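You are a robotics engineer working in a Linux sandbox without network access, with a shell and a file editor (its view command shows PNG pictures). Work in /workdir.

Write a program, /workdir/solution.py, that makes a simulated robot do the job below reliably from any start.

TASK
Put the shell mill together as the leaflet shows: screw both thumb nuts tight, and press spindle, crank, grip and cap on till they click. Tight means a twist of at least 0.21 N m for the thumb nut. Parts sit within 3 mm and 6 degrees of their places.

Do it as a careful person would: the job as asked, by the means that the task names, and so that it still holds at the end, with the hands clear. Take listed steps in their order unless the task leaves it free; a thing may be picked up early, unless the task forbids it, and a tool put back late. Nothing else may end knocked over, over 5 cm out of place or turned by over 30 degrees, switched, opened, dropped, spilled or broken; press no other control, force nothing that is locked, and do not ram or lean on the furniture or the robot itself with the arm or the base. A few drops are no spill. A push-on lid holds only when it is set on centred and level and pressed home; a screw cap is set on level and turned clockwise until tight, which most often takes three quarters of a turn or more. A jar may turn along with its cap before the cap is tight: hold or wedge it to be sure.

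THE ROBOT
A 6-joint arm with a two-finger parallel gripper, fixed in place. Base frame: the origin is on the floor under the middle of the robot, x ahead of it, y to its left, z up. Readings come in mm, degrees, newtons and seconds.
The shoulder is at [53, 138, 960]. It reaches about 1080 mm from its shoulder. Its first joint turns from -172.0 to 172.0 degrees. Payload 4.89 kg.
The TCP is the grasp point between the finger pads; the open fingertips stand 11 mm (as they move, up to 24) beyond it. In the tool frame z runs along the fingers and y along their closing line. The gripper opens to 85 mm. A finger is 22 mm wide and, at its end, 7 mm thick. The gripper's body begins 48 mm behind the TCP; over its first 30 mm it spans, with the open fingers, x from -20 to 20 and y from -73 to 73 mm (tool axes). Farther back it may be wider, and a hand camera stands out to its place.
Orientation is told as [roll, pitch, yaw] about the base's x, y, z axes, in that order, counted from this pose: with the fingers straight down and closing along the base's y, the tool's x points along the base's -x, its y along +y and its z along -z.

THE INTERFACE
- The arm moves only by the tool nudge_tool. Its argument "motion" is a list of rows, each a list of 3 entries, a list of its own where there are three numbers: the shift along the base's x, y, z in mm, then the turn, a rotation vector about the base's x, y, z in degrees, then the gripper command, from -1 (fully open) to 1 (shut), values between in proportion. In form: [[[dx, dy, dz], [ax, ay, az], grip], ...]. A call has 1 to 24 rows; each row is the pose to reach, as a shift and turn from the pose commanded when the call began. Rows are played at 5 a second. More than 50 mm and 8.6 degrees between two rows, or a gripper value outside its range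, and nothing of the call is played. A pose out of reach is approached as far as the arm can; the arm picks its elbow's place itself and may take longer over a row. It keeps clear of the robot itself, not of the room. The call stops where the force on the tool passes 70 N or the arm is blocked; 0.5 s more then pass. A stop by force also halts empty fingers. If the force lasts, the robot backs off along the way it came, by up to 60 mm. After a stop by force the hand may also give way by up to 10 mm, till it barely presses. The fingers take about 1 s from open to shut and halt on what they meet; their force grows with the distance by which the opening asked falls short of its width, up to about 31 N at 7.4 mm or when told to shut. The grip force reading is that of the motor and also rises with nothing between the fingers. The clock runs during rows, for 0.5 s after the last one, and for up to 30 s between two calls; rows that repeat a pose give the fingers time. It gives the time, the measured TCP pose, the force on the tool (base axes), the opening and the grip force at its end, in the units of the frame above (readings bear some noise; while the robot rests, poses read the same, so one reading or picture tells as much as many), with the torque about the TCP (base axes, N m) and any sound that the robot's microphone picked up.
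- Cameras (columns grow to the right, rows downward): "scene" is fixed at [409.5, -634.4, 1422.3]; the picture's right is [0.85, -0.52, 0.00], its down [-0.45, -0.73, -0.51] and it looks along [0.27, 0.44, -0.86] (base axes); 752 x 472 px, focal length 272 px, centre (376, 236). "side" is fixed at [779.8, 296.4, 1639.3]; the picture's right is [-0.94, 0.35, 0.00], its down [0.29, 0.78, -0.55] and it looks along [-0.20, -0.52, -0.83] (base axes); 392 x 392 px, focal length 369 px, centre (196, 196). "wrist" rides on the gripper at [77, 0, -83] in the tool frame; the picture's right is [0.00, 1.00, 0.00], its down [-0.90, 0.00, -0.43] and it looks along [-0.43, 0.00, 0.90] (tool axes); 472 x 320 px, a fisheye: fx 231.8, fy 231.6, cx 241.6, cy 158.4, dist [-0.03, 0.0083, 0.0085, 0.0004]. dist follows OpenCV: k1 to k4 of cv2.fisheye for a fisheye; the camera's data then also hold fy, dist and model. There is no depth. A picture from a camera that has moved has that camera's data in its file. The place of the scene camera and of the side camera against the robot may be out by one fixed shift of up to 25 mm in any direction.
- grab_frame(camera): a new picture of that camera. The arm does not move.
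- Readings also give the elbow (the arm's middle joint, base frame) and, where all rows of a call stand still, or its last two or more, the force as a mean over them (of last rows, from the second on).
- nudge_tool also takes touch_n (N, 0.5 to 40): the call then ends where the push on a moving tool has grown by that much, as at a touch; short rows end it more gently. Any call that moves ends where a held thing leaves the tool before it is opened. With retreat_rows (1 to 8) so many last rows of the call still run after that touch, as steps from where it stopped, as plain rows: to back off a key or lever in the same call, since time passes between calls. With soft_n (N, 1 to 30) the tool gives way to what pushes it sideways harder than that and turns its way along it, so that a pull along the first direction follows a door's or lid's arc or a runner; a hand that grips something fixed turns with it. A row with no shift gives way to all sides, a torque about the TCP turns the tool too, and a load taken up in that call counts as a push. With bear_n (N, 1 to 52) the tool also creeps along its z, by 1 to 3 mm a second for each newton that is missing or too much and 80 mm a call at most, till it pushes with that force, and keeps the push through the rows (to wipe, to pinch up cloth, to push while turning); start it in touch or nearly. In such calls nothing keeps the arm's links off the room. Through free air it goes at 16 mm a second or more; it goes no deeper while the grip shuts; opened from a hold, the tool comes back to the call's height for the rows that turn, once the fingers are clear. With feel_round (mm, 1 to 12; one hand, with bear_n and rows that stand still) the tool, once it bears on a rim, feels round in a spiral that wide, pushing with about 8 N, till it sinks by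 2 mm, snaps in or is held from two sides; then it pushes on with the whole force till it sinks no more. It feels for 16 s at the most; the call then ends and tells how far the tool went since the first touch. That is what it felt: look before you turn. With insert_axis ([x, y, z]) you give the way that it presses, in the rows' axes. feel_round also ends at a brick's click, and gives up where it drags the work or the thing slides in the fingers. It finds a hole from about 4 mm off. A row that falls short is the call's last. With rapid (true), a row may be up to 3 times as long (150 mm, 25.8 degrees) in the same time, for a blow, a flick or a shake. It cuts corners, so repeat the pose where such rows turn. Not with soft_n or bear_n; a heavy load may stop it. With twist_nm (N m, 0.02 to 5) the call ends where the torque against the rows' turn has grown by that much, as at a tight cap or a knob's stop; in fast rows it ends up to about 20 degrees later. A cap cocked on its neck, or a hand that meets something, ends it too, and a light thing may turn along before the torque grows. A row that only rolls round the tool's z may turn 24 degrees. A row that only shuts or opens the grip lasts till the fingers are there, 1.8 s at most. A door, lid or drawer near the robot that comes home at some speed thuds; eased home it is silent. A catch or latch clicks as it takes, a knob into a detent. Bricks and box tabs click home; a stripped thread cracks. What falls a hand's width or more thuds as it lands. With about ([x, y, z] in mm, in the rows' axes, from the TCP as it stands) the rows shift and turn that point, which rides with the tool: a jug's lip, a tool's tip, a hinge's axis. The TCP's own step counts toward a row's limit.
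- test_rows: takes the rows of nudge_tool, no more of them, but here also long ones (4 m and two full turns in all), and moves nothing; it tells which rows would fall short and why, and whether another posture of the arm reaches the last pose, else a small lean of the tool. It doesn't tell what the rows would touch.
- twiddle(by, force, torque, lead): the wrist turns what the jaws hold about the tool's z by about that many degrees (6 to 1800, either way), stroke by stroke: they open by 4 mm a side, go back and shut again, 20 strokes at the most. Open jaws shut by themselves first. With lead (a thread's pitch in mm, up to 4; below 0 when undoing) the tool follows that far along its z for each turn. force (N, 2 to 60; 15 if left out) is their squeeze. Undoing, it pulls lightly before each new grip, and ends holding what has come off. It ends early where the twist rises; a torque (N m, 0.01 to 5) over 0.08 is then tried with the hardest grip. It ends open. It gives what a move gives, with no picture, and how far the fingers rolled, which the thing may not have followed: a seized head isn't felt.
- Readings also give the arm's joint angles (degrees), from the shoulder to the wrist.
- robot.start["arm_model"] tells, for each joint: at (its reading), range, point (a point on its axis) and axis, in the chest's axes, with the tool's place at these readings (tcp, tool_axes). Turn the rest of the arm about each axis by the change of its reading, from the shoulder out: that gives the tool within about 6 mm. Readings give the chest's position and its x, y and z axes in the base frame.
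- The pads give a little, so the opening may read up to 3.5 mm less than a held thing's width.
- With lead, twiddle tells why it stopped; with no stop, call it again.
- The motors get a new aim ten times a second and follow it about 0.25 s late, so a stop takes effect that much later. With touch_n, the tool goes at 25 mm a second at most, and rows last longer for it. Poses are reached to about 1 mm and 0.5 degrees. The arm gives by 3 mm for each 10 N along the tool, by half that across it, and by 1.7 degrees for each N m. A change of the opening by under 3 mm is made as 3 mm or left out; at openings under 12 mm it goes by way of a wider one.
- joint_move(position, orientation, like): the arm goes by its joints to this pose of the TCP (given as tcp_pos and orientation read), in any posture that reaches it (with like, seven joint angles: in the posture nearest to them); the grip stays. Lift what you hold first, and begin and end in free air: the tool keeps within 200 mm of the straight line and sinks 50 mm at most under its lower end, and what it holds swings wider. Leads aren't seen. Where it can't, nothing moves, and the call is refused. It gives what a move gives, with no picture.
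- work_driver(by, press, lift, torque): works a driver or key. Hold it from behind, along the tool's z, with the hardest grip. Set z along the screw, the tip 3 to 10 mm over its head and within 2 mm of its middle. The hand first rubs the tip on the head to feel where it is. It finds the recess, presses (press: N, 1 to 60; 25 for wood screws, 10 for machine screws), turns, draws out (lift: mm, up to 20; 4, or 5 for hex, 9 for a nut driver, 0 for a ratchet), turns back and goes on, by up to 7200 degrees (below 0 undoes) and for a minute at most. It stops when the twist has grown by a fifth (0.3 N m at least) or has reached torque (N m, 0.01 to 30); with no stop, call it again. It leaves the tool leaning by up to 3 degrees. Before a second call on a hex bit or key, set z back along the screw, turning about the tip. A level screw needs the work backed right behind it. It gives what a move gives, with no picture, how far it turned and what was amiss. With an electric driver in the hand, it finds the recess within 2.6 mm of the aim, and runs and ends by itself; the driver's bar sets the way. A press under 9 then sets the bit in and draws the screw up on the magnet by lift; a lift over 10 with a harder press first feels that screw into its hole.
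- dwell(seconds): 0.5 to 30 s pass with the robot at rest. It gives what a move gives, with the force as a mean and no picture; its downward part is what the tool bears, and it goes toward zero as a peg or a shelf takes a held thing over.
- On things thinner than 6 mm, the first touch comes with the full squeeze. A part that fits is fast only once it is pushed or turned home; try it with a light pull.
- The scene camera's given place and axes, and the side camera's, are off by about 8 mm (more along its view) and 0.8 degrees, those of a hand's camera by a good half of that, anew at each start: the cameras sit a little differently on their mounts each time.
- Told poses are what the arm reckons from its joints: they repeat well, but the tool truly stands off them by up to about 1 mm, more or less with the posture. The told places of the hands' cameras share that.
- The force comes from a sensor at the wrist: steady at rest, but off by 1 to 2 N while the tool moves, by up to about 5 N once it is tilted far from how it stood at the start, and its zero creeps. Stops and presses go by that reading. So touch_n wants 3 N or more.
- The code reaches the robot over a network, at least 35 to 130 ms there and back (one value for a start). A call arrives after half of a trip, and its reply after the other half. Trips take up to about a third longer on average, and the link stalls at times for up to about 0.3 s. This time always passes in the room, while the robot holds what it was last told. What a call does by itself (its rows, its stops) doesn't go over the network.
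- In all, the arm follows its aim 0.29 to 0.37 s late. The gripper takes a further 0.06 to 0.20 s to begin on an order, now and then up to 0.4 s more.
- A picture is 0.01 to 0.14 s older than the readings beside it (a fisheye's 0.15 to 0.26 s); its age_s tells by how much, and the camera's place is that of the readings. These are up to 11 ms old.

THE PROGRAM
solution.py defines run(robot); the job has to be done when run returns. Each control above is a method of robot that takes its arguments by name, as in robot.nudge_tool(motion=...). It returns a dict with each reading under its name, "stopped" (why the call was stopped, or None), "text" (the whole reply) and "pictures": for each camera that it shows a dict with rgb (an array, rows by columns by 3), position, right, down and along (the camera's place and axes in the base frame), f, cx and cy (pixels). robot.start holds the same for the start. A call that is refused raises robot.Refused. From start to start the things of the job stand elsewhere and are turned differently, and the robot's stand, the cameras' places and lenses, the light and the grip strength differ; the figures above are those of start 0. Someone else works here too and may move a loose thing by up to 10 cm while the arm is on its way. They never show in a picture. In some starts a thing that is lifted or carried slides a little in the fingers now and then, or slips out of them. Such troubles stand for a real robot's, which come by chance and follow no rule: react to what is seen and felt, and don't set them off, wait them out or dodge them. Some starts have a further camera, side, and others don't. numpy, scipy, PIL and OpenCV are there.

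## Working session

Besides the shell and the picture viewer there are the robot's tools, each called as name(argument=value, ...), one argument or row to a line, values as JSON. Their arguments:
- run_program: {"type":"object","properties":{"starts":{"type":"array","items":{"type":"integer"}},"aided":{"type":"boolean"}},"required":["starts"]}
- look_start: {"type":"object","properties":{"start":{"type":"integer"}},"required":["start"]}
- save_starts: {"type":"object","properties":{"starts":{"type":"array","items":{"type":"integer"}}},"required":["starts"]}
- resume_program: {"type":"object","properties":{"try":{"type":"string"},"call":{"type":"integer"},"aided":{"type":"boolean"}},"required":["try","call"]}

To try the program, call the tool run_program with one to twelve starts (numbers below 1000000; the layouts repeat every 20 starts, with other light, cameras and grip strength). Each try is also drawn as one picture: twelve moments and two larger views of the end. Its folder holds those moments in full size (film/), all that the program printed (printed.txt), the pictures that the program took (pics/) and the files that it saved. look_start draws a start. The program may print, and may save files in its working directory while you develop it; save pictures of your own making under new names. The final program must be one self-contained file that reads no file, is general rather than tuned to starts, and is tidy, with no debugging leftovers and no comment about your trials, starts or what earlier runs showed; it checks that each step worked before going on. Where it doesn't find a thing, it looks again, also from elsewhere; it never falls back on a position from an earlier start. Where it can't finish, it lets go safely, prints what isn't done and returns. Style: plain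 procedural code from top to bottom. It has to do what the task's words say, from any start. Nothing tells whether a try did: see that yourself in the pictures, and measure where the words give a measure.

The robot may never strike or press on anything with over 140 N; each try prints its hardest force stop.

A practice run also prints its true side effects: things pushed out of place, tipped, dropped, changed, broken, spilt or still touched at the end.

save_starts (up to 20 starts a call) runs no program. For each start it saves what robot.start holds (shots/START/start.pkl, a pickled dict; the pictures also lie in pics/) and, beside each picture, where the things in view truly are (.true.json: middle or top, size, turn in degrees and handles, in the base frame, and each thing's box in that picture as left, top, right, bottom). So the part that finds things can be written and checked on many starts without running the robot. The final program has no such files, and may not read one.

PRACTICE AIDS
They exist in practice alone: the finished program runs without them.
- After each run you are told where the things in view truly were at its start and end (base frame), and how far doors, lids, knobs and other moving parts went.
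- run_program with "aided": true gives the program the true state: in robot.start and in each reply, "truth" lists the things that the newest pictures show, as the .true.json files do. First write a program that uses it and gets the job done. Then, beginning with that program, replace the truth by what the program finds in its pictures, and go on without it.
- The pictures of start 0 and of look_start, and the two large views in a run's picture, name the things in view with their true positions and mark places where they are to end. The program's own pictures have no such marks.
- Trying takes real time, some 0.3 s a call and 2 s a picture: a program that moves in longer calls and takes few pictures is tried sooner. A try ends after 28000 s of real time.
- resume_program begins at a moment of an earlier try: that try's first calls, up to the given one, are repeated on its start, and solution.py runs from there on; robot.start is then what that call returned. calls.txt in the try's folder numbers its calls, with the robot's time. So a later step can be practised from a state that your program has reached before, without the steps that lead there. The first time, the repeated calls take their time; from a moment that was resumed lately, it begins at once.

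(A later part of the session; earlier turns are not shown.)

```bash
cd /workdir && cat src/d_motion.py src/e_table.py src/e_tparts.py
```

```text
# ---------------------------------------------------------------- the arm

JOINTS = [0, 1, 3, 4, 5, 6]  # the readings that belong to real joints


def arm_links(angles):
    """For rows of joint angles: the tool's pose, and a point on each joint's axis with that axis."""
    model = W.arm
    pose, points, axes = np.tile(W.chest, (len(angles), 1, 1)), [], []
    for column, joint in enumerate(JOINTS):
        point, axis = np.array(model['point'][joint]), unit(np.array(model['axis'][joint]))
        points.append(pose[:, :3, :3] @ point + pose[:, :3, 3])
        axes.append(pose[:, :3, :3] @ axis)
        step = np.tile(np.eye(4), (len(angles), 1, 1))
        step[:, :3, :3] = Rotation.from_rotvec(np.outer(angles[:, column] - model['at'][joint], axis), True).as_matrix()
        step[:, :3, 3] = point - step[:, :3, :3] @ point
        pose = pose @ step
    tool = shift(*model['tcp'])
    tool[:3, :3] = Rotation.from_matrix(np.array(model['tool_axes']).T).as_matrix()
    return pose @ tool, np.stack(points, 1), np.stack(axes, 1)


def arm_angles(poses, slack=0):
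    """The elbow-up joint angles for these poses of the tool, and which of them the arm takes with ease."""
    poses = np.array(poses)
    wrists = poses[:, :3, 3] - 240 * poses[:, :3, 2]
    base = np.degrees(np.arctan2(wrists[:, 1], wrists[:, 0]) - np.arcsin(133 / np.maximum(norm(wrists[:, :2], axis=1), 140)))
    angles = np.tile([0.0, 15, 95, 110, 90, 0], (len(poses), 1))
    angles[:, 0] = base
    left = np.swapaxes(arm_links(angles)[0][:, :3, :3], 1, 2) @ poses[:, :3, :3]
    angles[:, 5] = np.degrees(np.arctan2(left[:, 1, 0] - left[:, 0, 1], left[:, 0, 0] + left[:, 1, 1]))
    for _ in range(12):
        tools, points, axes = arm_links(angles)
        swing = np.radians(rotvec(poses[:, :3, :3] @ np.swapaxes(tools[:, :3, :3], 1, 2)))
        miss = np.hstack([(poses - tools)[:, :3, 3] / 300, swing])
        moves = np.concatenate([np.cross(axes, tools[:, None, :3, 3] - points) / 300, axes], 2)
        step = np.linalg.solve(moves @ np.swapaxes(moves, 1, 2) + 1e-3 * np.eye(6), moves @ miss[..., None])[..., 0]
        angles += np.degrees(step / np.maximum(1, np.abs(step).max(1, keepdims=True) / 0.5))
    angles[:, 5] = (angles[:, 5] + 180) % 360 - 180
    within = np.all((angles + slack > [-102, -80, 22, -40, 25, -160]) & (angles - slack < [160, 100, 150, 240, 155, 160]), 1)
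    return angles, within & (norm(miss, axis=1) < 0.01)


def note(reply):
    """Keeps a reply's readings."""
    W.reply = reply
    W.read = shift(*reply['tcp_pos'])
    W.read[:3, :3] = Rotation.from_euler('xyz', reply['orientation'], degrees=True).as_matrix() @ DOWN[:3, :3]
    W.tool = shift(*W.bias) @ W.read
    W.width, W.angles = reply['width'], np.array(reply['joint angles'])[JOINTS]
    W.force = np.array(reply.get('mean force', reply['contact_force']))
    W.clicks += any(line.startswith('heard') and 'snap' in line for line in reply['text'].splitlines())
    return reply


def play(poses, opening=None, rest=0, **options):
    """Leads the tool through the poses.  Gives why it stopped short, or None."""
    W.opening = W.opening if opening is None else opening
    grip = float(np.clip(1 - W.opening / 42.5, -1, 1))
    poses = list(poses) + [poses[-1]] * rest
    while poses:
        count = len(poses) if len(poses) <= 24 else min(24, len(poses) - rest - 1)
        batch, poses = poses[:count], poses[count:]
        rows = [[(pose[:3, 3] - W.aim[:3, 3]).tolist(), rotvec(pose @ inv(W.aim)).tolist(), grip] for pose in batch]
        reply = note(W.robot.nudge_tool(motion=rows, **options))
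        stopped = reply['stopped'] or ('out of reach' if 'out of reach' in reply['text'] else None)
        W.aim = batch[-1]
        astray = norm((W.aim - W.tool)[:3, 3]) > 1.2 or norm(rotvec(W.aim @ inv(W.tool))) > 0.6
        if stopped or 'bear_n' in options or (astray and rest and not poses and norm(W.force) < 6):
            W.aim = W.tool
        if stopped:
            return stopped
    return None


def move(pose, step=15.0, opening=None, rest=0, **options):
    return play(line(W.aim, pose, step), opening, rest, **options)


def set_opening(width, **options):
    play([W.aim], width, rest=2, **options)


def snap():
    """A view from the hand camera.  Its pose also tells the small fixed error of the tool's readings."""
    view = make_view(W.robot.grab_frame(camera='wrist')['pictures']['wrist'])
    view.hand = [*gripper(W.width, 1.0), block((-22, 22), (-75, 75), (-70, -44))]
    view.screens = [(mesh(*view.hand), view.tool)]
    change = (view.tool[:3, 3] - W.tool[:3, 3]) * (0.3 if W.bias.any() else 1.0)
    W.bias, W.tool, W.aim = W.bias + change, shift(*change) @ W.tool, shift(*change) @ W.aim
    return view


# ---------------------------------------------------------------- keeping clear

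CELL, CORNER, CELLS = 2.0, np.array([-640.0, -340.0]), (640, 400)  # a map of heights in the board's frame
BOARD = (-340, 340, -190, 90)  # the white board's edges in the board's frame
BOARD_THICK, TABLE_FRONT = 10.0, -232.0
BOARD_SHAPE = mesh(block(BOARD[:2], BOARD[2:], (-BOARD_THICK, 0)))


def cells(points):
    """The map's cells under points of the board's frame."""
    index = ((points[..., :2] - CORNER) / CELL).astype(int)
    return np.clip(index[..., 0], 0, CELLS[0] - 1), np.clip(index[..., 1], 0, CELLS[1] - 1)


def ground(points, margin=0.0):
    """The height of the board or the table under points of the board's frame; a margin of the board is left out."""
    x, y = points[..., 0], points[..., 1]
    inside = np.min([x - BOARD[0], BOARD[1] - x, y - BOARD[2], BOARD[3] - y], 0)
    return np.where(inside > margin, 0.0, -BOARD_THICK)


def height_map(without=None):
    """The heights of all that is known to stand on the table, a little widened."""
    heights = np.maximum(W.fixed, W.clutter)
    for part in W.parts:
        if part is not without and part is not W.held:
            points = apply(inv(W.site) @ part.pose, SKINS[part.kind])
            np.maximum.at(heights, cells(points), points[:, 2] + 2)
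    return cv2.dilate(heights, np.ones((3, 3), np.uint8))


def room(poses, points, heights):
    """For each pose of the tool, how far these points of it stay above the map."""
    local = inv(W.site) @ np.array(poses)
    points = points @ np.swapaxes(local[:, :3, :3], 1, 2) + local[:, None, :3, 3]
    return (points[..., 2] - heights[cells(points)]).min(1)


def arm_room(angles, heights):
    """For each posture, how far the wrist and the forearm stay above the map."""
    tools, points, axes = arm_links(angles)
    wrist = tools[:, :3, 3] - 142 * tools[:, :3, 2]
    joints = [wrist, points[:, 5], points[:, 4], points[:, 3], (points[:, 3] * 3 + points[:, 2]) / 4]
    centres = np.stack(joints + [(a + b) / 2 for a, b in zip(joints, joints[1:])], 1)
    ball = 68 * unit(np.array([p for p in product((-2, -1, 0, 1, 2), (-2, -1, 0, 1, 2), (-2, -1, 0)) if any(p)], float))
    points = apply(inv(W.site), (centres[:, 1:, None] + ball).reshape(len(angles), -1, 3))
    wide = cv2.dilate(heights, np.ones((15, 15), np.uint8))
    return (points[..., 2] - wide[cells(points)]).min(1)


def carried_points(width):
    points = hand_points(width)
    return points if W.held is None else np.vstack([points, apply(W.in_hand, SKINS[W.held.kind][::3])])


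def roof(heights):
    """The taut line over evenly spaced heights."""
    corners = [0]
    while corners[-1] < len(heights) - 1:
        rest = heights[corners[-1] + 1:] - heights[corners[-1]]
        corners.append(corners[-1] + 1 + np.argmax(rest / np.arange(1, len(rest) + 1)))
    return np.interp(np.arange(len(heights)), corners, heights[corners])


def way_to(goal, opening):
    """A path to a pose, no higher than is needed to clear what stands in the way, and within the arm's reach."""
    angles, heights = arm_angles([goal])[0][0], height_map()
    wide = cv2.dilate(heights, np.ones((9, 9), np.uint8))
    points = carried_points(max(W.width, opening))
    start, end = W.aim[:3, 3], goal[:3, 3]
    shares = np.linspace(0, 1, int(max(norm(end - start) / 12, norm(angles - W.angles) / 3)) + 3)
    path = arm_links(W.angles + np.outer(shares, angles - W.angles))[0]
    path[0], path[-1] = W.aim, goal
    outward = unit((start + end) * [1, 1, 0])
    for bend in (0, 60, -60, 130, -130, 220):
        path[:, :3, 3] = start + np.outer(shares, end - start) - bend * np.outer(np.sin(np.pi * shares), outward)
        for _ in range(2):
            lack = np.maximum(12 - room(path, points, wide), 6 - arm_room(arm_angles(path)[0], heights))
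            path[:, 2, 3] = roof(path[:, 2, 3] + maximum_filter1d(np.maximum(lack, 0), 3))
        if arm_angles(path, slack=8)[1].all():
            return [W.aim, *path, goal]
    raise Trouble('there is no free way for the hand')


def travel(goal, opening=None, rest=2):
    """Goes to a pose through free air."""
    opening = W.opening if opening is None else opening
    stopped = play(paced(way_to(goal, opening)), opening, rest)
    if not stopped and rest and 1.5 < norm((W.tool - goal)[:3, 3]) < 15:
        stopped = move(goal, 4, rest=rest, touch_n=6)
    if stopped or (rest and norm((W.tool - goal)[:3, 3]) > 5):
        raise Trouble(stopped or 'the arm did not get there')


def paced(poses):
    """Rows along a path that start and end gently and slow down at its corners."""
    fine = [poses[0]]
    for pose in poses[1:]:
        fine += line(fine[-1], pose, 3.0, 0.8)
    fine = np.array(fine)
    ways = np.diff(fine[:, :3, 3], axis=0)
    costs = np.maximum(norm(ways, axis=1) / 40, norm(rotvec(fine[1:] @ inv(fine[:-1])), axis=1) / 7.4)
    slow = np.r_[1, norm(np.diff(unit(ways), axis=0), axis=1) > 0.7].astype(float)
    slow[-1] = 1
    done = np.cumsum(costs)
    nearest = np.abs(done[:, None] - done[slow > 0]).min(1)
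    clock = np.cumsum(costs / np.clip(np.sqrt(nearest + 0.05), 0.3, 1))
    ticks = np.linspace(0, clock[-1], int(np.ceil(clock[-1])) + 2)[1:]
    return list(fine[1:][np.minimum(np.searchsorted(clock, ticks), len(clock) - 1)])[:-1] + [poses[-1]]


def camera_pose(target, yaw, pitch, distance):
    """The tool's pose at which its camera looks at a point from this far, pitch degrees under the level."""
    pose = hand(heading(W.site[:3, 0]) + yaw, pitch - 64.5)
    camera = pose @ CAMERA @ W.mount
    return shift(*(target - distance * camera[:3, 2] - camera[:3, 3])) @ pose


def look(pose, opening=None):
    travel(pose, opening, rest=3)
    return snap()


def viewpoint(target, distance, pitch, taken=(), without=None):
    """The handiest pose from which the camera sees a point at about this pitch, well apart from the views taken."""
    choices = np.array(list(product(range(0, 360, 30), (45, 55, 65, 78, 90), (1, 1.3))), float)
    poses = np.array([camera_pose(target, yaw, slope, distance * far) for yaw, slope, far in choices])
    eyes = (poses @ CAMERA)[:, :3, 3]
    angles, easy = arm_angles(poses)
    heights = height_map()
    wide = cv2.dilate(heights, np.ones((9, 9), np.uint8))
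    easy &= (room(poses, carried_points(W.width), wide) > 12) & (arm_room(angles, heights) > 8)
    rays = apply(inv(W.site), target + (eyes - target)[:, None] * np.linspace(0.12, 1, 40)[:, None])
    blocked = np.any(rays[..., 2] < cv2.dilate(height_map(without), np.ones((7, 7), np.uint8))[cells(rays)], 1)
    costs = np.abs(angles - W.angles).max(1) / 12 + np.abs(choices[:, 1] - pitch) / 4 + 20 * choices[:, 2] + 30 * blocked
    costs += np.clip(50 - angles[:, 2], 0, None) / 4 + np.clip(np.abs(angles[:, 5]) - 110, 0, None) / 10
    for view in taken:
        costs += 25 * (unit(eyes - target) @ unit(view.pose[:3, 3] - target) > np.cos(np.radians(32)))
    costs += W.random.uniform(0, 12 if W.troubles else 0, len(costs))  # after a failure, look from elsewhere
    if not easy.any():
        raise Lost('there is no place to look from')
    return poses[np.argmin(np.where(easy, costs, np.inf))]


# ---------------------------------------------------------------- finding the board

WHITE, BLUE, WARM = 1, 2, 3


def tints(view):
    """Sorts a picture's pixels into white, blue and warm ones."""
    red, green, blue = np.moveaxis(cv2.GaussianBlur(view.image, (0, 0), 0.8) + 5, 2, 0)
    warmth = (red - blue) / (red + blue)
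    white = (green > 100) & (warmth > 0) & (warmth < 0.28) & (np.abs(red - green) < 0.12 * (red + green))
    return np.select([white, (warmth <= 0) & (blue > 55), (warmth > 0.28) & (red > 1.2 * green)], [WHITE, BLUE, WARM])


def sample(view, layer, points):
    """What a layer of the picture holds at points of the base frame; 0 outside of it."""
    pixels = project(view, points)
    inside = in_picture(view, pixels) & ((points - view.pose[:3, 3]) @ view.pose[:3, 2] > 0)
    index = np.where(inside[..., None], pixels + 0.5, 0).astype(int)
    return layer[index[..., 1], index[..., 0]] * inside


def stand(places):
    """Upright poses from rows of x, y, z and heading."""
    poses = np.tile(np.eye(4), (len(places), 1, 1))
    poses[:, :3, :3] = Rotation.from_euler('z', places[:, 3:], degrees=True).as_matrix()
    poses[:, :3, 3] = places[:, :3]
    return poses


def search(views, marks, frame, low, high, batches=3):
    """The upright pose, between bounds in a frame, at which most marks (x, y, z, tint) show their tint; and that share."""
    random, layers, marks = np.random.default_rng(0), [tints(view) for view in views], np.array(marks, float)
    best, spread = np.zeros((0, 4)), np.subtract(high, low) / (1000 * batches) ** 0.25
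    for number in range(-batches, 9):
        if number < 0:
            places = np.vstack([best, random.uniform(low, high, (1000, 4))])
        else:
            places = np.vstack([best, np.repeat(best, 25, 0) + random.normal(size=(1000, 4)) * spread * 0.65 ** number])
        poses = frame @ stand(places)
        points = marks[:, :3] @ np.swapaxes(poses[:, :3, :3], 1, 2) + poses[:, None, :3, 3]
        shares = np.array([(sample(view, layer, points) == marks[:, 3]).mean(1) for view, layer in zip(views, layers)])
        order = np.argsort(-shares.sum(0))[:40]
        best = places[order]
    return poses[order[0]], shares[:, order[0]].max()


def rim(xs, ys, step):
    """Points round a rectangle."""
    across, along = np.arange(xs[0], xs[1], step), np.arange(ys[0], ys[1], step)
    return [(x, y) for x in across for y in ys] + [(x, y) for x in xs for y in along]


def board_marks(gaps):
    marks = [(x, y, 74, WARM) for x, y in rim((-50, 50), (-48, 48), 20)]
    for gap in gaps:
        for sign, z, tint in ((-1, 0, WHITE), (1, -BOARD_THICK, BLUE)):
            edges = np.array(BOARD) + sign * gap * np.array([-1, 1, -1, 1])
            marks += [(x, y, z, tint) for x, y in rim(edges[:2], edges[2:], 80)]
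    return marks


def leaflet_marks():
    """Its white margin, and the blue table round its foot."""
    half, deep, high = LEAFLET.size / [2, 2, 1]
    slope = [(x, -deep * (1 - z / high), z, WHITE) for x, z in rim((6 - half, half - 6), (6, high - 6), 30)]
    foot = [(x, -deep - gap, 0, BLUE) for x in np.linspace(-half, half, 12) for gap in (6, 14)]
    return slope + foot + [(x, y - deep, 0, BLUE) for x in (-half - 12, half + 12) for y in (0, 20, 40, 60)]


# ---------------------------------------------------------------- finding the parts

# A hue is the logarithms of red over green and of green over blue, with the board as white.
TABLE_HUE = np.array([-0.23, -0.2])


def floor_plan():
    """The middle of each cell of the map, on the board or the table."""
    plan = np.stack(np.meshgrid(*[CORNER[i] + CELL * (np.arange(CELLS[i]) + 0.5) for i in (0, 1)], indexing='ij'), -1)
    return np.dstack([plan, ground(plan)])


def light(view):
    """A picture's brightness and hue, as logarithms."""
    logs = np.log(cv2.GaussianBlur(view.image, (0, 0), 0.5) + 6) - W.white
    return np.dstack([logs.mean(2), logs[..., :2] - logs[..., 1:]]).astype(np.float32)


def hand_mask(view):
    """Where the hand is in the picture."""
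    mask = np.zeros(view.image.shape[:2], np.uint8)
    for solid in view.hand:
        cv2.fillConvexPoly(mask, cv2.convexHull(project(view, apply(view.tool, skin(mesh(solid), 12))).astype(np.int32)), 1)
    return cv2.dilate(mask, np.ones((13, 13), np.uint8))


def seen_from_above(views):
    """For each cell: how surely all views show something other than bare ground there (0 to 1), its hue, and
    whether it was seen at all."""
    plan = floor_plan()
    points, on_board = apply(W.site, plan), plan[..., 2] == 0
    bare = np.where(on_board[..., None], 0, TABLE_HUE)
    filled, hues, total = np.ones(CELLS, np.float32), np.zeros((*CELLS, 2)), np.full(CELLS, 1e-9)
    for view in views:
        pixels, steep = project(view, points), unit(view.pose[:3, 3] - points)[..., 2]
        flat = cv2.remap(np.dstack([light(view), hand_mask(view)]), pixels.astype(np.float32), None, cv2.INTER_LINEAR)
        valid = in_picture(view, pixels) & (flat[..., 3] == 0) & (steep > 0.62)
        off_hue = norm(flat[..., 1:3] - bare, axis=2)
        plain, level = valid & (off_hue < 0.17), np.zeros(CELLS)
        for size in (61, 31, 21):
            for side in (on_board, ~on_board):
                weight = (plain & side).astype(np.float32)
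                level[side] = (cv2.blur(flat[..., 0] * weight, (size, size)) / (cv2.blur(weight, (size, size)) + 1e-4))[side]
            plain = valid & (off_hue < 0.17) & (flat[..., 0] > level - 0.25)
        patches = cv2.morphologyEx(np.hypot(off_hue, 0.7 * (flat[..., 0] - level)), cv2.MORPH_OPEN, np.ones((4, 4)))
        spots = np.abs(flat[..., 0] - [median_filter(flat[..., 0], size) for size in ((25, 1), (1, 25))]).min(0)
        shown = np.maximum(patches / 0.3 - 0.4, cv2.GaussianBlur(np.minimum(spots, 0.3), (0, 0), 1.0) / 0.15 - 0.15)
        filled[valid] = np.clip(shown, 0, filled)[valid]
        weight = valid * steep ** 12
        hues, total = hues + flat[..., 1:3] * weight[..., None], total + weight
    return filled, hues / total[..., None], total > 1e-3
```

```bash
cd /workdir && cat src/e_uparts.py src/f_grasp.py
```

```text
# How each kind looks from above: its hue (None for steel), length and width.  The easiest to tell come first.
LOOKS = {'drawer': ((0.41, 0.32), 102, 100), 'hopper': ((1.1, 0.14), 78, 78), 'bar': (None, 132, 23),
         'crank': (None, 115, 16), 'nut': ((0.24, 0.9), 27, 27), 'holder': ((0.26, 0.38), 38, 38), 'spindle': (None, 142, 11),
         'grip': ((0.46, 0.53), 31, 31), 'spacer': ((-0.34, -0.59), 21, 21), 'cap': ((0.93, 0.02), 20, 20),
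         'ring': (None, 49, 49), 'cone': (None, 30, 30), 'spring': (None, 16, 16)}


def candidates(kind, filled, hues, free):
    """The likeliest spots (x, y, heading, score) for a kind of part in a map from above."""
    hue, length, width = LOOKS[kind]
    hue, palest = (np.array(hue), 0.5) if hue else (TABLE_HUE, -0.3)
    off_hue = norm(hues - np.clip(hues @ hue / (hue @ hue), palest, 1.3)[..., None] * hue, axis=2)
    alike = (filled * np.exp(-0.5 * (off_hue / 0.16) ** 2)).astype(np.float32)
    if length <= 50:
        _, patches, sizes, _ = cv2.connectedComponentsWithStats((alike > 0.4).astype(np.uint8))
        alike[(patches > 0) & (sizes[patches, cv2.CC_STAT_AREA] * CELL ** 2 > 4 * length * width + 1000)] *= 0.4
    x, y = CELL * (np.mgrid[:91, :91] - 45)
    headings, scores = [0] if length == width else range(0, 180, 5), []
    for angle in np.radians(headings):
        along, across = x * np.cos(angle) + y * np.sin(angle), y * np.cos(angle) - x * np.sin(angle)
        gap = np.hypot(x, y) - width / 2 if length == width else np.maximum(abs(along) - length / 2, abs(across) - width / 2)
        inner, outer = gap < 0, (gap > 2) & (gap < 8)
        scores.append(cv2.filter2D(alike, -1, inner / inner.sum() - outer / outer.sum()))
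    best, found = np.max(scores, 0) * free, []
    for _ in range(4):
        i, j = np.unravel_index(best.argmax(), CELLS)
        if best[i, j] > max(0.05, 0.3 * found[0][3] if found else 0):
            found.append((*(CORNER + CELL * (np.array([i, j]) + 0.5)), headings[np.argmax([s[i, j] for s in scores])], best[i, j]))
        cv2.circle(best, (int(j), int(i)), int(max(0.7 * length, 20) / CELL), 0, -1)
    return found


def ground_gap(kind, pose):
    points = apply(inv(W.site) @ pose, SKINS[kind])
    return (points[:, 2] - ground(points, 1.5)).min()


def lies(kind, middle, yaw):
    """The ways in which a part may lie on the ground with its middle over a point of the board's frame."""
    if kind == 'holder':
        turns = [turn(z=angle) for angle in range(0, 90, 15)]
    elif kind == 'drawer':
        turns = [turn(z=yaw + side + angle) for side in range(0, 360, 90) for angle in (-15, -10, -5, 0, 5, 10, 15)]
    elif kind in ('bar', 'crank', 'spindle'):
        rolls = {'bar': (0, 40, 90), 'crank': (0, 90, -90, 120, -120, 170), 'spindle': (0,)}[kind]
        turns = [turn(z=yaw + end + angle) @ turn(x=roll) @ turn(y=90 * (kind == 'spindle'))
                 for end in (0, 180) for angle in (-7, -3.5, 0, 3.5, 7) for roll in rolls]
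    else:
        slopes = {'hopper': (0, 60, 180), 'grip': (0, 55, 80, 180), 'spring': (0, 45, 90), 'spacer': (0, 45, 90),
                  'cap': (0, 45, 90, 180)}.get(kind, (0, 30, 55, 90, 180))
        turns = [turn(z=angle) @ turn(y=slope) for slope in slopes for angle in range(0, 360, 24 if slope % 180 else 360)]
        turns += [shift(x, y) for x, y in product(max(11, LOOKS[kind][1] / 3.5) * np.array([-1, 0, 1]), repeat=2) if x or y]
    poses = [W.site @ shift(*middle[:2]) @ way @ shift(*-SKINS[kind].mean(0)) for way in turns]
    level = W.site[2, 3] + ground(middle)  # a guess that overlaps the board's edge may yet lie beside it
    return [shift(z=-drop) @ pose for pose in poses
            for drop in np.unique(np.round([ground_gap(kind, pose), apply(pose, SKINS[kind])[:, 2].min() - level], 1))]


def tumbled(kind, middles):
    """Poses of a part with its middle at these points, each turned at random."""
    poses = np.tile(np.eye(4), (len(middles), 1, 1))
    poses[:, :3, :3], poses[:, :3, 3] = Rotation.random(len(middles), W.random).as_matrix(), middles
    return poses @ shift(*-SHAPES[kind].middle)


def merit(kind, pose, views, screens, aloft):
    """How well a part lying so explains the views: the edges found, less those missing, in pixels per view."""
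    total = 0.0
    for view in views:
        points, directions, outer = outline(SHAPES[kind], pose, view, screens, 1.5)
        if len(points) > 3:
            miss, weight, _ = find_edges(view, points, directions, 1.5)
            found = np.sqrt(weight) * np.exp(-0.5 * (miss / 0.6) ** 2)
            total += np.sum(np.where(outer, found - 0.35, 0.6 * (found - 0.3))) * 1.5
    gap = ground_gap(kind, pose)
    return total / len(views) * (1 if total < 0 or (aloft and gap > 0) else 1 / (1 + (gap / 6) ** 2))


def slide(kind, pose, views, screens):
    """Shifts a pose to where its outline lies best on edges of the views; gives how well, and the new pose."""
    middle = apply(pose, SHAPES[kind].middle)
    pixel = np.mean([norm(view.pose[:3, 3] - middle) / view.lens['f'] for view in views])
    offsets = pixel * np.array(list(product(np.arange(-12, 13, 1.5), np.arange(-12, 13, 1.5), (-5, -2.5, 0, 2.5))))
    scores = -0.5 * (offsets[:, 2] / pixel) ** 2 / 6
    for view in views:
        points, directions, outer = outline(SHAPES[kind], pose, view, screens, 2.0)
        every = len(points) // 60 + 1
        if len(points) > 3:
            pixels, slopes, (x, y) = across_edges(view, points[::every], directions[::every])
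            grid = pixels[:, None] + offsets @ np.swapaxes(slopes, 1, 2)
            tensors = cv2.remap(view.edges, grid.astype(np.float32), None, cv2.INTER_LINEAR)
            found = np.maximum(np.einsum('nmk,nk->nm', tensors, np.stack([x * x - y * y, 2 * x * y], 1)), 0)
            scores = scores + 2 * every * np.where(outer[::every], 1, 0.6) @ (found - 0.25) / len(views)
    return scores.max(), shift(*offsets[scores.argmax()]) @ pose


def locate(kind, starts, views, screens=(), aloft=False):
    """The best fit of a part from several first guesses: its merit, its pose and the share of its edges found."""
    fits = [slide(kind, pose, views, screens) for pose in starts]
    for count, reaches in ((8, (4, 3, 2.5)), (3, (3, 2.5, 2, 1.5, 1.5))):
        starts = [one[1] for one in sorted(fits, key=lambda one: -one[0])[:count]]
        fits = [fit(SHAPES[kind], pose, views, (6, 6, 3, 20, 20, 20), reaches=reaches, screens=screens) for pose in starts]
        fits = [(merit(kind, pose, views, screens, aloft), pose, share) for pose, share in fits]
    return max(fits, key=lambda one: one[0])


def settle(kind, pose, views):
    """Sets a part that lies nearly level on even ground exactly so, the right way up if both ways are alike."""
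    shape = SHAPES[kind]
    middle = apply(pose, shape.middle)
    if kind in EITHER_WAY_UP and pose[2, 2] < 0:
        pose = pose @ about(shape.middle, turn(x=180))
    foot = ground(apply(inv(W.site) @ pose, SKINS[kind][SKINS[kind][:, 2] < 1]), 1.5)
    even = np.ptp(foot) == 0 or ground(apply(inv(W.site) @ pose, SKINS[kind].mean(0))) == 0
    if tilt(pose) < (7 if even else 2) and kind != 'spindle' and ground_gap(kind, pose) < 6:
        pose = shift(*middle) @ turn(z=heading(pose[:3, 0])) @ shift(*-shape.middle)
        pose = shift(z=-ground_gap(kind, pose)) @ pose
        pose = fit(shape, pose, views, (5, 5, 0.15, 0.01, 0.01, 10), reaches=(3, 2, 1.5))[0]
    return pose


def shadow(part, views):
    """The cells of the map that a known part covers, or hides from the steepest of the views."""
    points, covered = apply(inv(W.site) @ part.pose, SKINS[part.kind]), np.zeros(CELLS, np.uint8)
    eye = apply(inv(W.site), nearest_views(views, apply(part.pose, SHAPES[part.kind].middle), 1)[0].pose[:3, 3])
    cast = eye + (points - eye) * ((eye[2] - ground(points)) / np.maximum(eye[2] - points[:, 2], 30))[:, None]
    cv2.fillConvexPoly(covered, cv2.convexHull(np.stack(cells(np.vstack([points, cast[points[:, 2] < 110]]))[::-1], 1).astype(np.int32)), 1)
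    return cv2.dilate(covered, np.ones((5, 5), np.uint8)) > 0


def nearest_views(views, point, count):
    def slant(view):
        unseen = not in_picture(view, project(view, point)) or screened(view, point[None])[0]
        return unseen - unit(view.pose[:3, 3] - point)[2]
    return sorted(views, key=slant)[:count]


def new_part(kind, pose, name=None):
    """Adds a part to the known ones.  It has a name once it is where it belongs."""
    W.parts.append(SimpleNamespace(kind=kind, pose=pose, name=name, seat=None, clicks=W.clicks, bad_holds=[]))
    return W.parts[-1]


def misled(kind, pose):
    """How often a closer look has not found such a part there."""
    return sum(other == kind and norm(point - apply(pose, SHAPES[kind].middle)) < 20 for other, point in W.misses)


def find_part(kind, views, filled, hues, free):
    """The likeliest pose of a part of this kind on the table, or None."""
    best, best_pose = 0.0, None
    for x, y, yaw, score in candidates(kind, filled, hues, free):
        spot = np.array([x, y, ground(np.array([x, y]))])
        near = nearest_views(views, apply(W.site, spot), 3)
        eye = apply(inv(W.site), near[0].pose[:3, 3])
        spot[1] += (eye[1] - y) * SHAPES[kind].size[2] / 3 / eye[2]
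        value, pose, share = locate(kind, lies(kind, spot, yaw), near)
        value *= np.sqrt(score) * 0.5 ** misled(kind, pose)
        if value > best:
            best, best_pose = value, pose
    say('found', kind, best_pose is not None and desc(best_pose), round(best))
    return best_pose


def spindle_in_holder(views):
    """The spindle's pose if it stands in its holder, or None."""
    for holder in [part for part in W.parts if part.kind == 'holder']:
        near = nearest_views(views, holder.pose[:3, 3], 3)
        pose, share = fit(SHAPES['spindle'], holder.pose, near, (2, 2, 0.01, 1, 1, 0.01), screens=screens_for('spindle', holder.pose))
        if share > 0.4:
            return pose
    return None


def screens_for(kind, pose):
    """The known things that may hide some of a loose part."""
    middle = apply(pose, SHAPES[kind].middle)
    screens = [(SHAPES[part.kind], part.pose) for part in W.parts if kind == 'spindle' and part.kind == 'holder']
    screens += [(BOARD_SHAPE, W.site)] if ground(apply(inv(W.site), middle)) < 0 else []
    return screens + (built() if np.abs(apply(inv(W.mill), middle)[:2]).max() < 115 else [])


def find_parts(kinds, views):
    """Finds parts of these kinds in views from above, and maps whatever else is on the table."""
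    filled, hues, seen = seen_from_above(views)
    table = (W.fixed <= 0) & (floor_plan()[..., 1] > TABLE_FRONT)
    free = cv2.erode((table & seen).astype(np.uint8), np.ones((9, 9))) > 0
    for part in W.parts:
        filled[shadow(part, views)] = 0
    for kind in sorted(kinds, key=list(LOOKS).index):
        pose = spindle_in_holder(views) if kind == 'spindle' else None
        pose = find_part(kind, views, filled, hues, free) if pose is None else pose
        if pose is not None:
            pose = settle(kind, pose, nearest_views(views, pose[:3, 3], 3))
            filled[shadow(new_part(kind, pose, 'holder' if kind == 'holder' else None), views)] = 0
    other = cv2.morphologyEx(((filled > 0.5) & table).astype(np.uint8), cv2.MORPH_OPEN, np.ones((17, 17)))
    other = cv2.dilate(other, np.ones((31, 31))) & (filled > 0.5) & table
    W.clutter = np.where(cv2.dilate(other, np.ones((5, 5))), 70, -BOARD_THICK).astype(np.float32)
# ---------------------------------------------------------------- taking hold

# Round parts: the band that the pads take (width, from, to), and the lowest that a fingertip may reach.
BANDS = {'spindle': (10, 100, 140, 108), 'spring': (16, 0, 12, 1.5), 'cone': (17, 20, 28, 18), 'ring': (48, 0, 22, 9),
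         'nut': (27.4, 4.5, 14.3, 1.5), 'spacer': (20, 0, 23, 3), 'cap': (19.6, 0, 14, 3), 'grip': (29.6, 25, 33, 8)}
# How the hand may lean against a part as that goes into the mill, the best first.
ANY_LEAN = (0, 20, -20, 35, -35, 48, -48)
LEANS = {'spindle': (0, 45, -45), 'spring': (33, 45, -33, -45), 'cone': (33, 45, -33, -45), 'ring': (38, 42, 45, -36),
         'nut': ANY_LEAN, 'spacer': ANY_LEAN, 'cap': ANY_LEAN, 'grip': ANY_LEAN}


def hold(point, yaw, lean, width, depth, aside=0.0, cost=0.0, swing=np.eye(4), firm=True):
    """A way to hold a part: the point lies between the pads, depth behind their tips and aside of their middle.

    swing leads from the part's frame as it lies to its frame once it is held.
    """
    pose = shift(*point) @ hand(yaw, lean) @ shift(-aside, 0, depth - fingertip(width))
    return SimpleNamespace(pose=pose, width=width, cost=cost, point=np.array(point, float), yaw=yaw, swing=swing, firm=firm)


def round_holds(kind, leans, lowest, least=5.5):
    """Holds across a round part in which at least so much of its band lies on the pads."""
    width, low, high, _ = BANDS[kind]
    band, holds = np.c_[np.zeros((40, 2)), np.linspace(low, high, 40)], []
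    ends = [np.eye(4)] + [about(SHAPES[kind].middle, turn(x=180))] * (kind in EITHER_WAY_UP)
    for (rank, lean), aside, depth in product(enumerate(leans), (-8, -6, -3, 0, 3, 6, 8), np.arange(-6, 14, 1.5)):
        one = hold((0, 0, (low + high) / 2), 0, lean, width, depth, aside)
        tip = fingertip(width)
        on_pad = apply(inv(one.pose), band)
        touching = np.mean((np.abs(on_pad[:, 0]) < 10.5) & (on_pad[:, 2] < tip) & (on_pad[:, 2] > tip - 37)) * (high - low)
        clear = abs(lean) > 55 or apply(one.pose, [(-11, 0, tip), (11, 0, tip)])[:, 2].min() >= lowest
        if touching >= least and clear and (least < 5 or abs(aside) <= 6 * bool(lean)):
            cost = 1.5 * rank + 12 * (1 - touching / (high - low)) + 0.15 * abs(aside) + 0.2 * abs(min(depth, 7) - 7)
            cost += 3 * max(0, 5.5 - touching) + 2 * max(0, abs(aside) - 6)
            holds += [hold(one.point, yaw, lean, width, depth, aside, cost, end, touching > 4)
                      for yaw in range(0, 360, 15) for end in ends]
    return holds


def fitting_holds(kind):
    """The holds with which a part can go into the mill."""
    if kind == 'drawer':
        return [hold((x, -40, 50), yaw, 0, 8, depth, cost=cost) for yaw in (0, 180)
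                for x, depth, cost in ((0, 12, 0), (22, 20, 3), (-22, 20, 3))]
    if kind == 'hopper':
        return [hold(apply(turn(z=yaw), (0, side * 41, 46)), yaw, lean, 4, 5, cost=cost) for yaw in range(0, 360, 15)
                for side in (-1, 1) for lean, cost in ((28, 0), (-28, 3))]
    if kind == 'bar':
        return [hold((x, 0, 10), yaw, 0, 22, depth, cost=8 - depth + 2 * ((x > 0) == (yaw > 0)))
                for x in (-30, 30) for yaw in (0, 180) for depth in (7.5, 6)]
    if kind == 'crank':
        return [hold((x, 0, 9), yaw, 0, 14, depth, cost=8 - depth + (x - 28) / 8 + 2 * (yaw > 0))
                for x in (28, 45, 62) for yaw in (0, 180) for depth in (7.5, 6)]
    return round_holds(kind, LEANS[kind], BANDS[kind][3])


def moving_holds(part):
    """The holds with which a part can be moved or turned towards upright."""
    if part.kind == 'hopper' and tilt(part.pose) > 110:
        return [hold((0, 0, 5), yaw, lean, 56.6, 1.5, cost=cost) for yaw in range(0, 360, 15)
                for lean, cost in ((130, 0), (-130, 1), (150, 6), (-150, 7))]
    if part.kind in ('drawer', 'hopper'):
        return fitting_holds(part.kind)
    if part.kind in BANDS:
        return round_holds(part.kind, (0, 20, -20, 35, -35, 48, 65, 80, -48, -65, 95, -80, 115, -95, 135, -115), 1.5, 2.5)
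    places, wide, thick = ((0, -25, 25, -48, 48), 22, 10) if part.kind == 'bar' else ((46, 32, 60), 14, 9)
    side = min((0, 90, 180, 270), key=lambda roll: tilt(part.pose @ turn(x=roll)) + 10 * (roll > 0))
    width, deep = (thick, wide) if side % 180 else (wide, thick)
    holds = []
    for (rank, x), end, lean, askew, contact in product(enumerate(places), (0, 180), (0, 20, -20, 35), range(-27, 28, 9), (6.5, 5, 3.5)):
        cost = 1.5 * (rank + 6.5 - contact) + (askew / 9) ** 2 + abs(lean) / 4
        depth = (contact - deep / 2) * np.cos(np.radians(lean)) - 5 * abs(np.sin(np.radians(lean)))
        grasp = hold((x, 0, thick / 2), end, lean, width, depth, cost=cost)
        grasp.swing = about(grasp.point, turn(x=askew))  # the part turns so as the pads meet its faces
        grasp.pose = about(grasp.point, turn(x=side)) @ grasp.pose
        holds.append(grasp)
    return holds


def pad_points(widths):
    return np.vstack([skin(mesh(*gripper(width)[::3]), 3.5) for width in widths])


def hand_fits(poses, widths, heights, least):
    """At which poses the fingers stay at least so far above the map, and the hand and the arm are clear and in reach."""
    whole = hand_points(max(widths))
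    fits = room(poses, pad_points(widths), heights) > least
    if fits.any():
        fits[fits] = room(poses[fits], whole[whole[:, 2] < 2], heights) > 4
    if fits.any():
        angles, easy = arm_angles(poses[fits])
        fits[fits] = easy & (arm_room(angles, heights) > 8)
    return fits


def awkwardness(poses):
    """How far from its handiest posture the arm is at these poses and on the way to them."""
    angles, (farthest, within) = arm_angles(poses)[0], arm_angles(shift(z=40) @ poses @ shift(z=-45))
    return np.abs(angles[:, 5]) / 60 + np.abs(angles[:, 4] - 90) / 40 + np.clip(55 - farthest[:, 2], 0, None) / 6 + 1e3 * ~within


def seat_for(name, grasp, heights):
    """The part's place in the mill's frame, turned (where it is round) so that the hand has room; or None."""
    kind = kind_of(name)
    if kind in ('drawer', 'crank', 'bar'):
        turns = [0, 180] if kind == 'bar' else [0]
    else:
        yaws = {'left nut': (0, 180, 90, 270), 'right nut': (180, 0, 90, 270), 'hopper': (0, 180),
                'spring': (90, 270), 'cone': (90, 270), 'ring': (90, 270)}.get(name, (90, 120, 60, 270))
        turns = [yaw - grasp.yaw for yaw in yaws]
    seats = np.array([PLACES[name] @ turn(z=angle) for angle in turns])
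    if kind == 'drawer':
        fits = arm_angles(W.mill @ seats @ grasp.pose)[1]
    else:
        entry, stop, _ = ENTRIES[kind]
        fits = hand_fits(W.mill @ shift(z=max(stop, 0)) @ seats @ grasp.pose, [grasp.width, grasp.width + 10], heights, -1.5)
        fits &= arm_angles(W.mill @ shift(z=entry + 30) @ seats @ grasp.pose)[1]
    return seats[np.argmax(fits)] if fits.any() else None


def rank_holds(part, holds):
    """The holds that can be taken where the part lies, the best first, each with the opening to come in with."""
    heights = height_map(without=part)
    wide = cv2.dilate(heights, np.ones((7, 7), np.uint8))
    holds = sorted(holds, key=lambda grasp: grasp.cost)
    poses, width, found = part.pose @ np.array([grasp.swing @ grasp.pose for grasp in holds]), holds[0].width, []
    downward = np.flatnonzero(poses[:, 2, 2] < -0.5)
    for batch, (spare, extra) in product(np.array_split(downward, len(downward) // 300 + 1), ((16, 0), (8, 6))):
        if not len(batch) or (len(found) > 250 and holds[batch[0]].cost > min(found)[0]):
            break
        opening = min(width + spare, 85)
        pads = pad_points((width, opening))
        good = batch[room(poses[batch] @ shift(z=-12), pads, heights) > 2]
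        good = good[hand_fits(poses[good], (width, opening), heights, 0.9)] if len(good) else good
        if len(good):
            tight = np.clip(-room(poses[good], pads, wide), 0, 12) / 2
            tight += np.clip(20 - room(poses[good], hand_points(opening), wide), 0, 30) / 6
            costs = [holds[i].cost + extra for i in good] + tight + awkwardness(poses[good])
            costs += sum(6 * (norm(rotvec(poses[good] @ inv(bad)), axis=1) < 25) for bad in part.bad_holds)
            found += [(cost, i, opening) for cost, i in zip(costs, good) if cost < 1e3]
    return [(holds[i], opening) for _, i, opening in sorted(found)]
```

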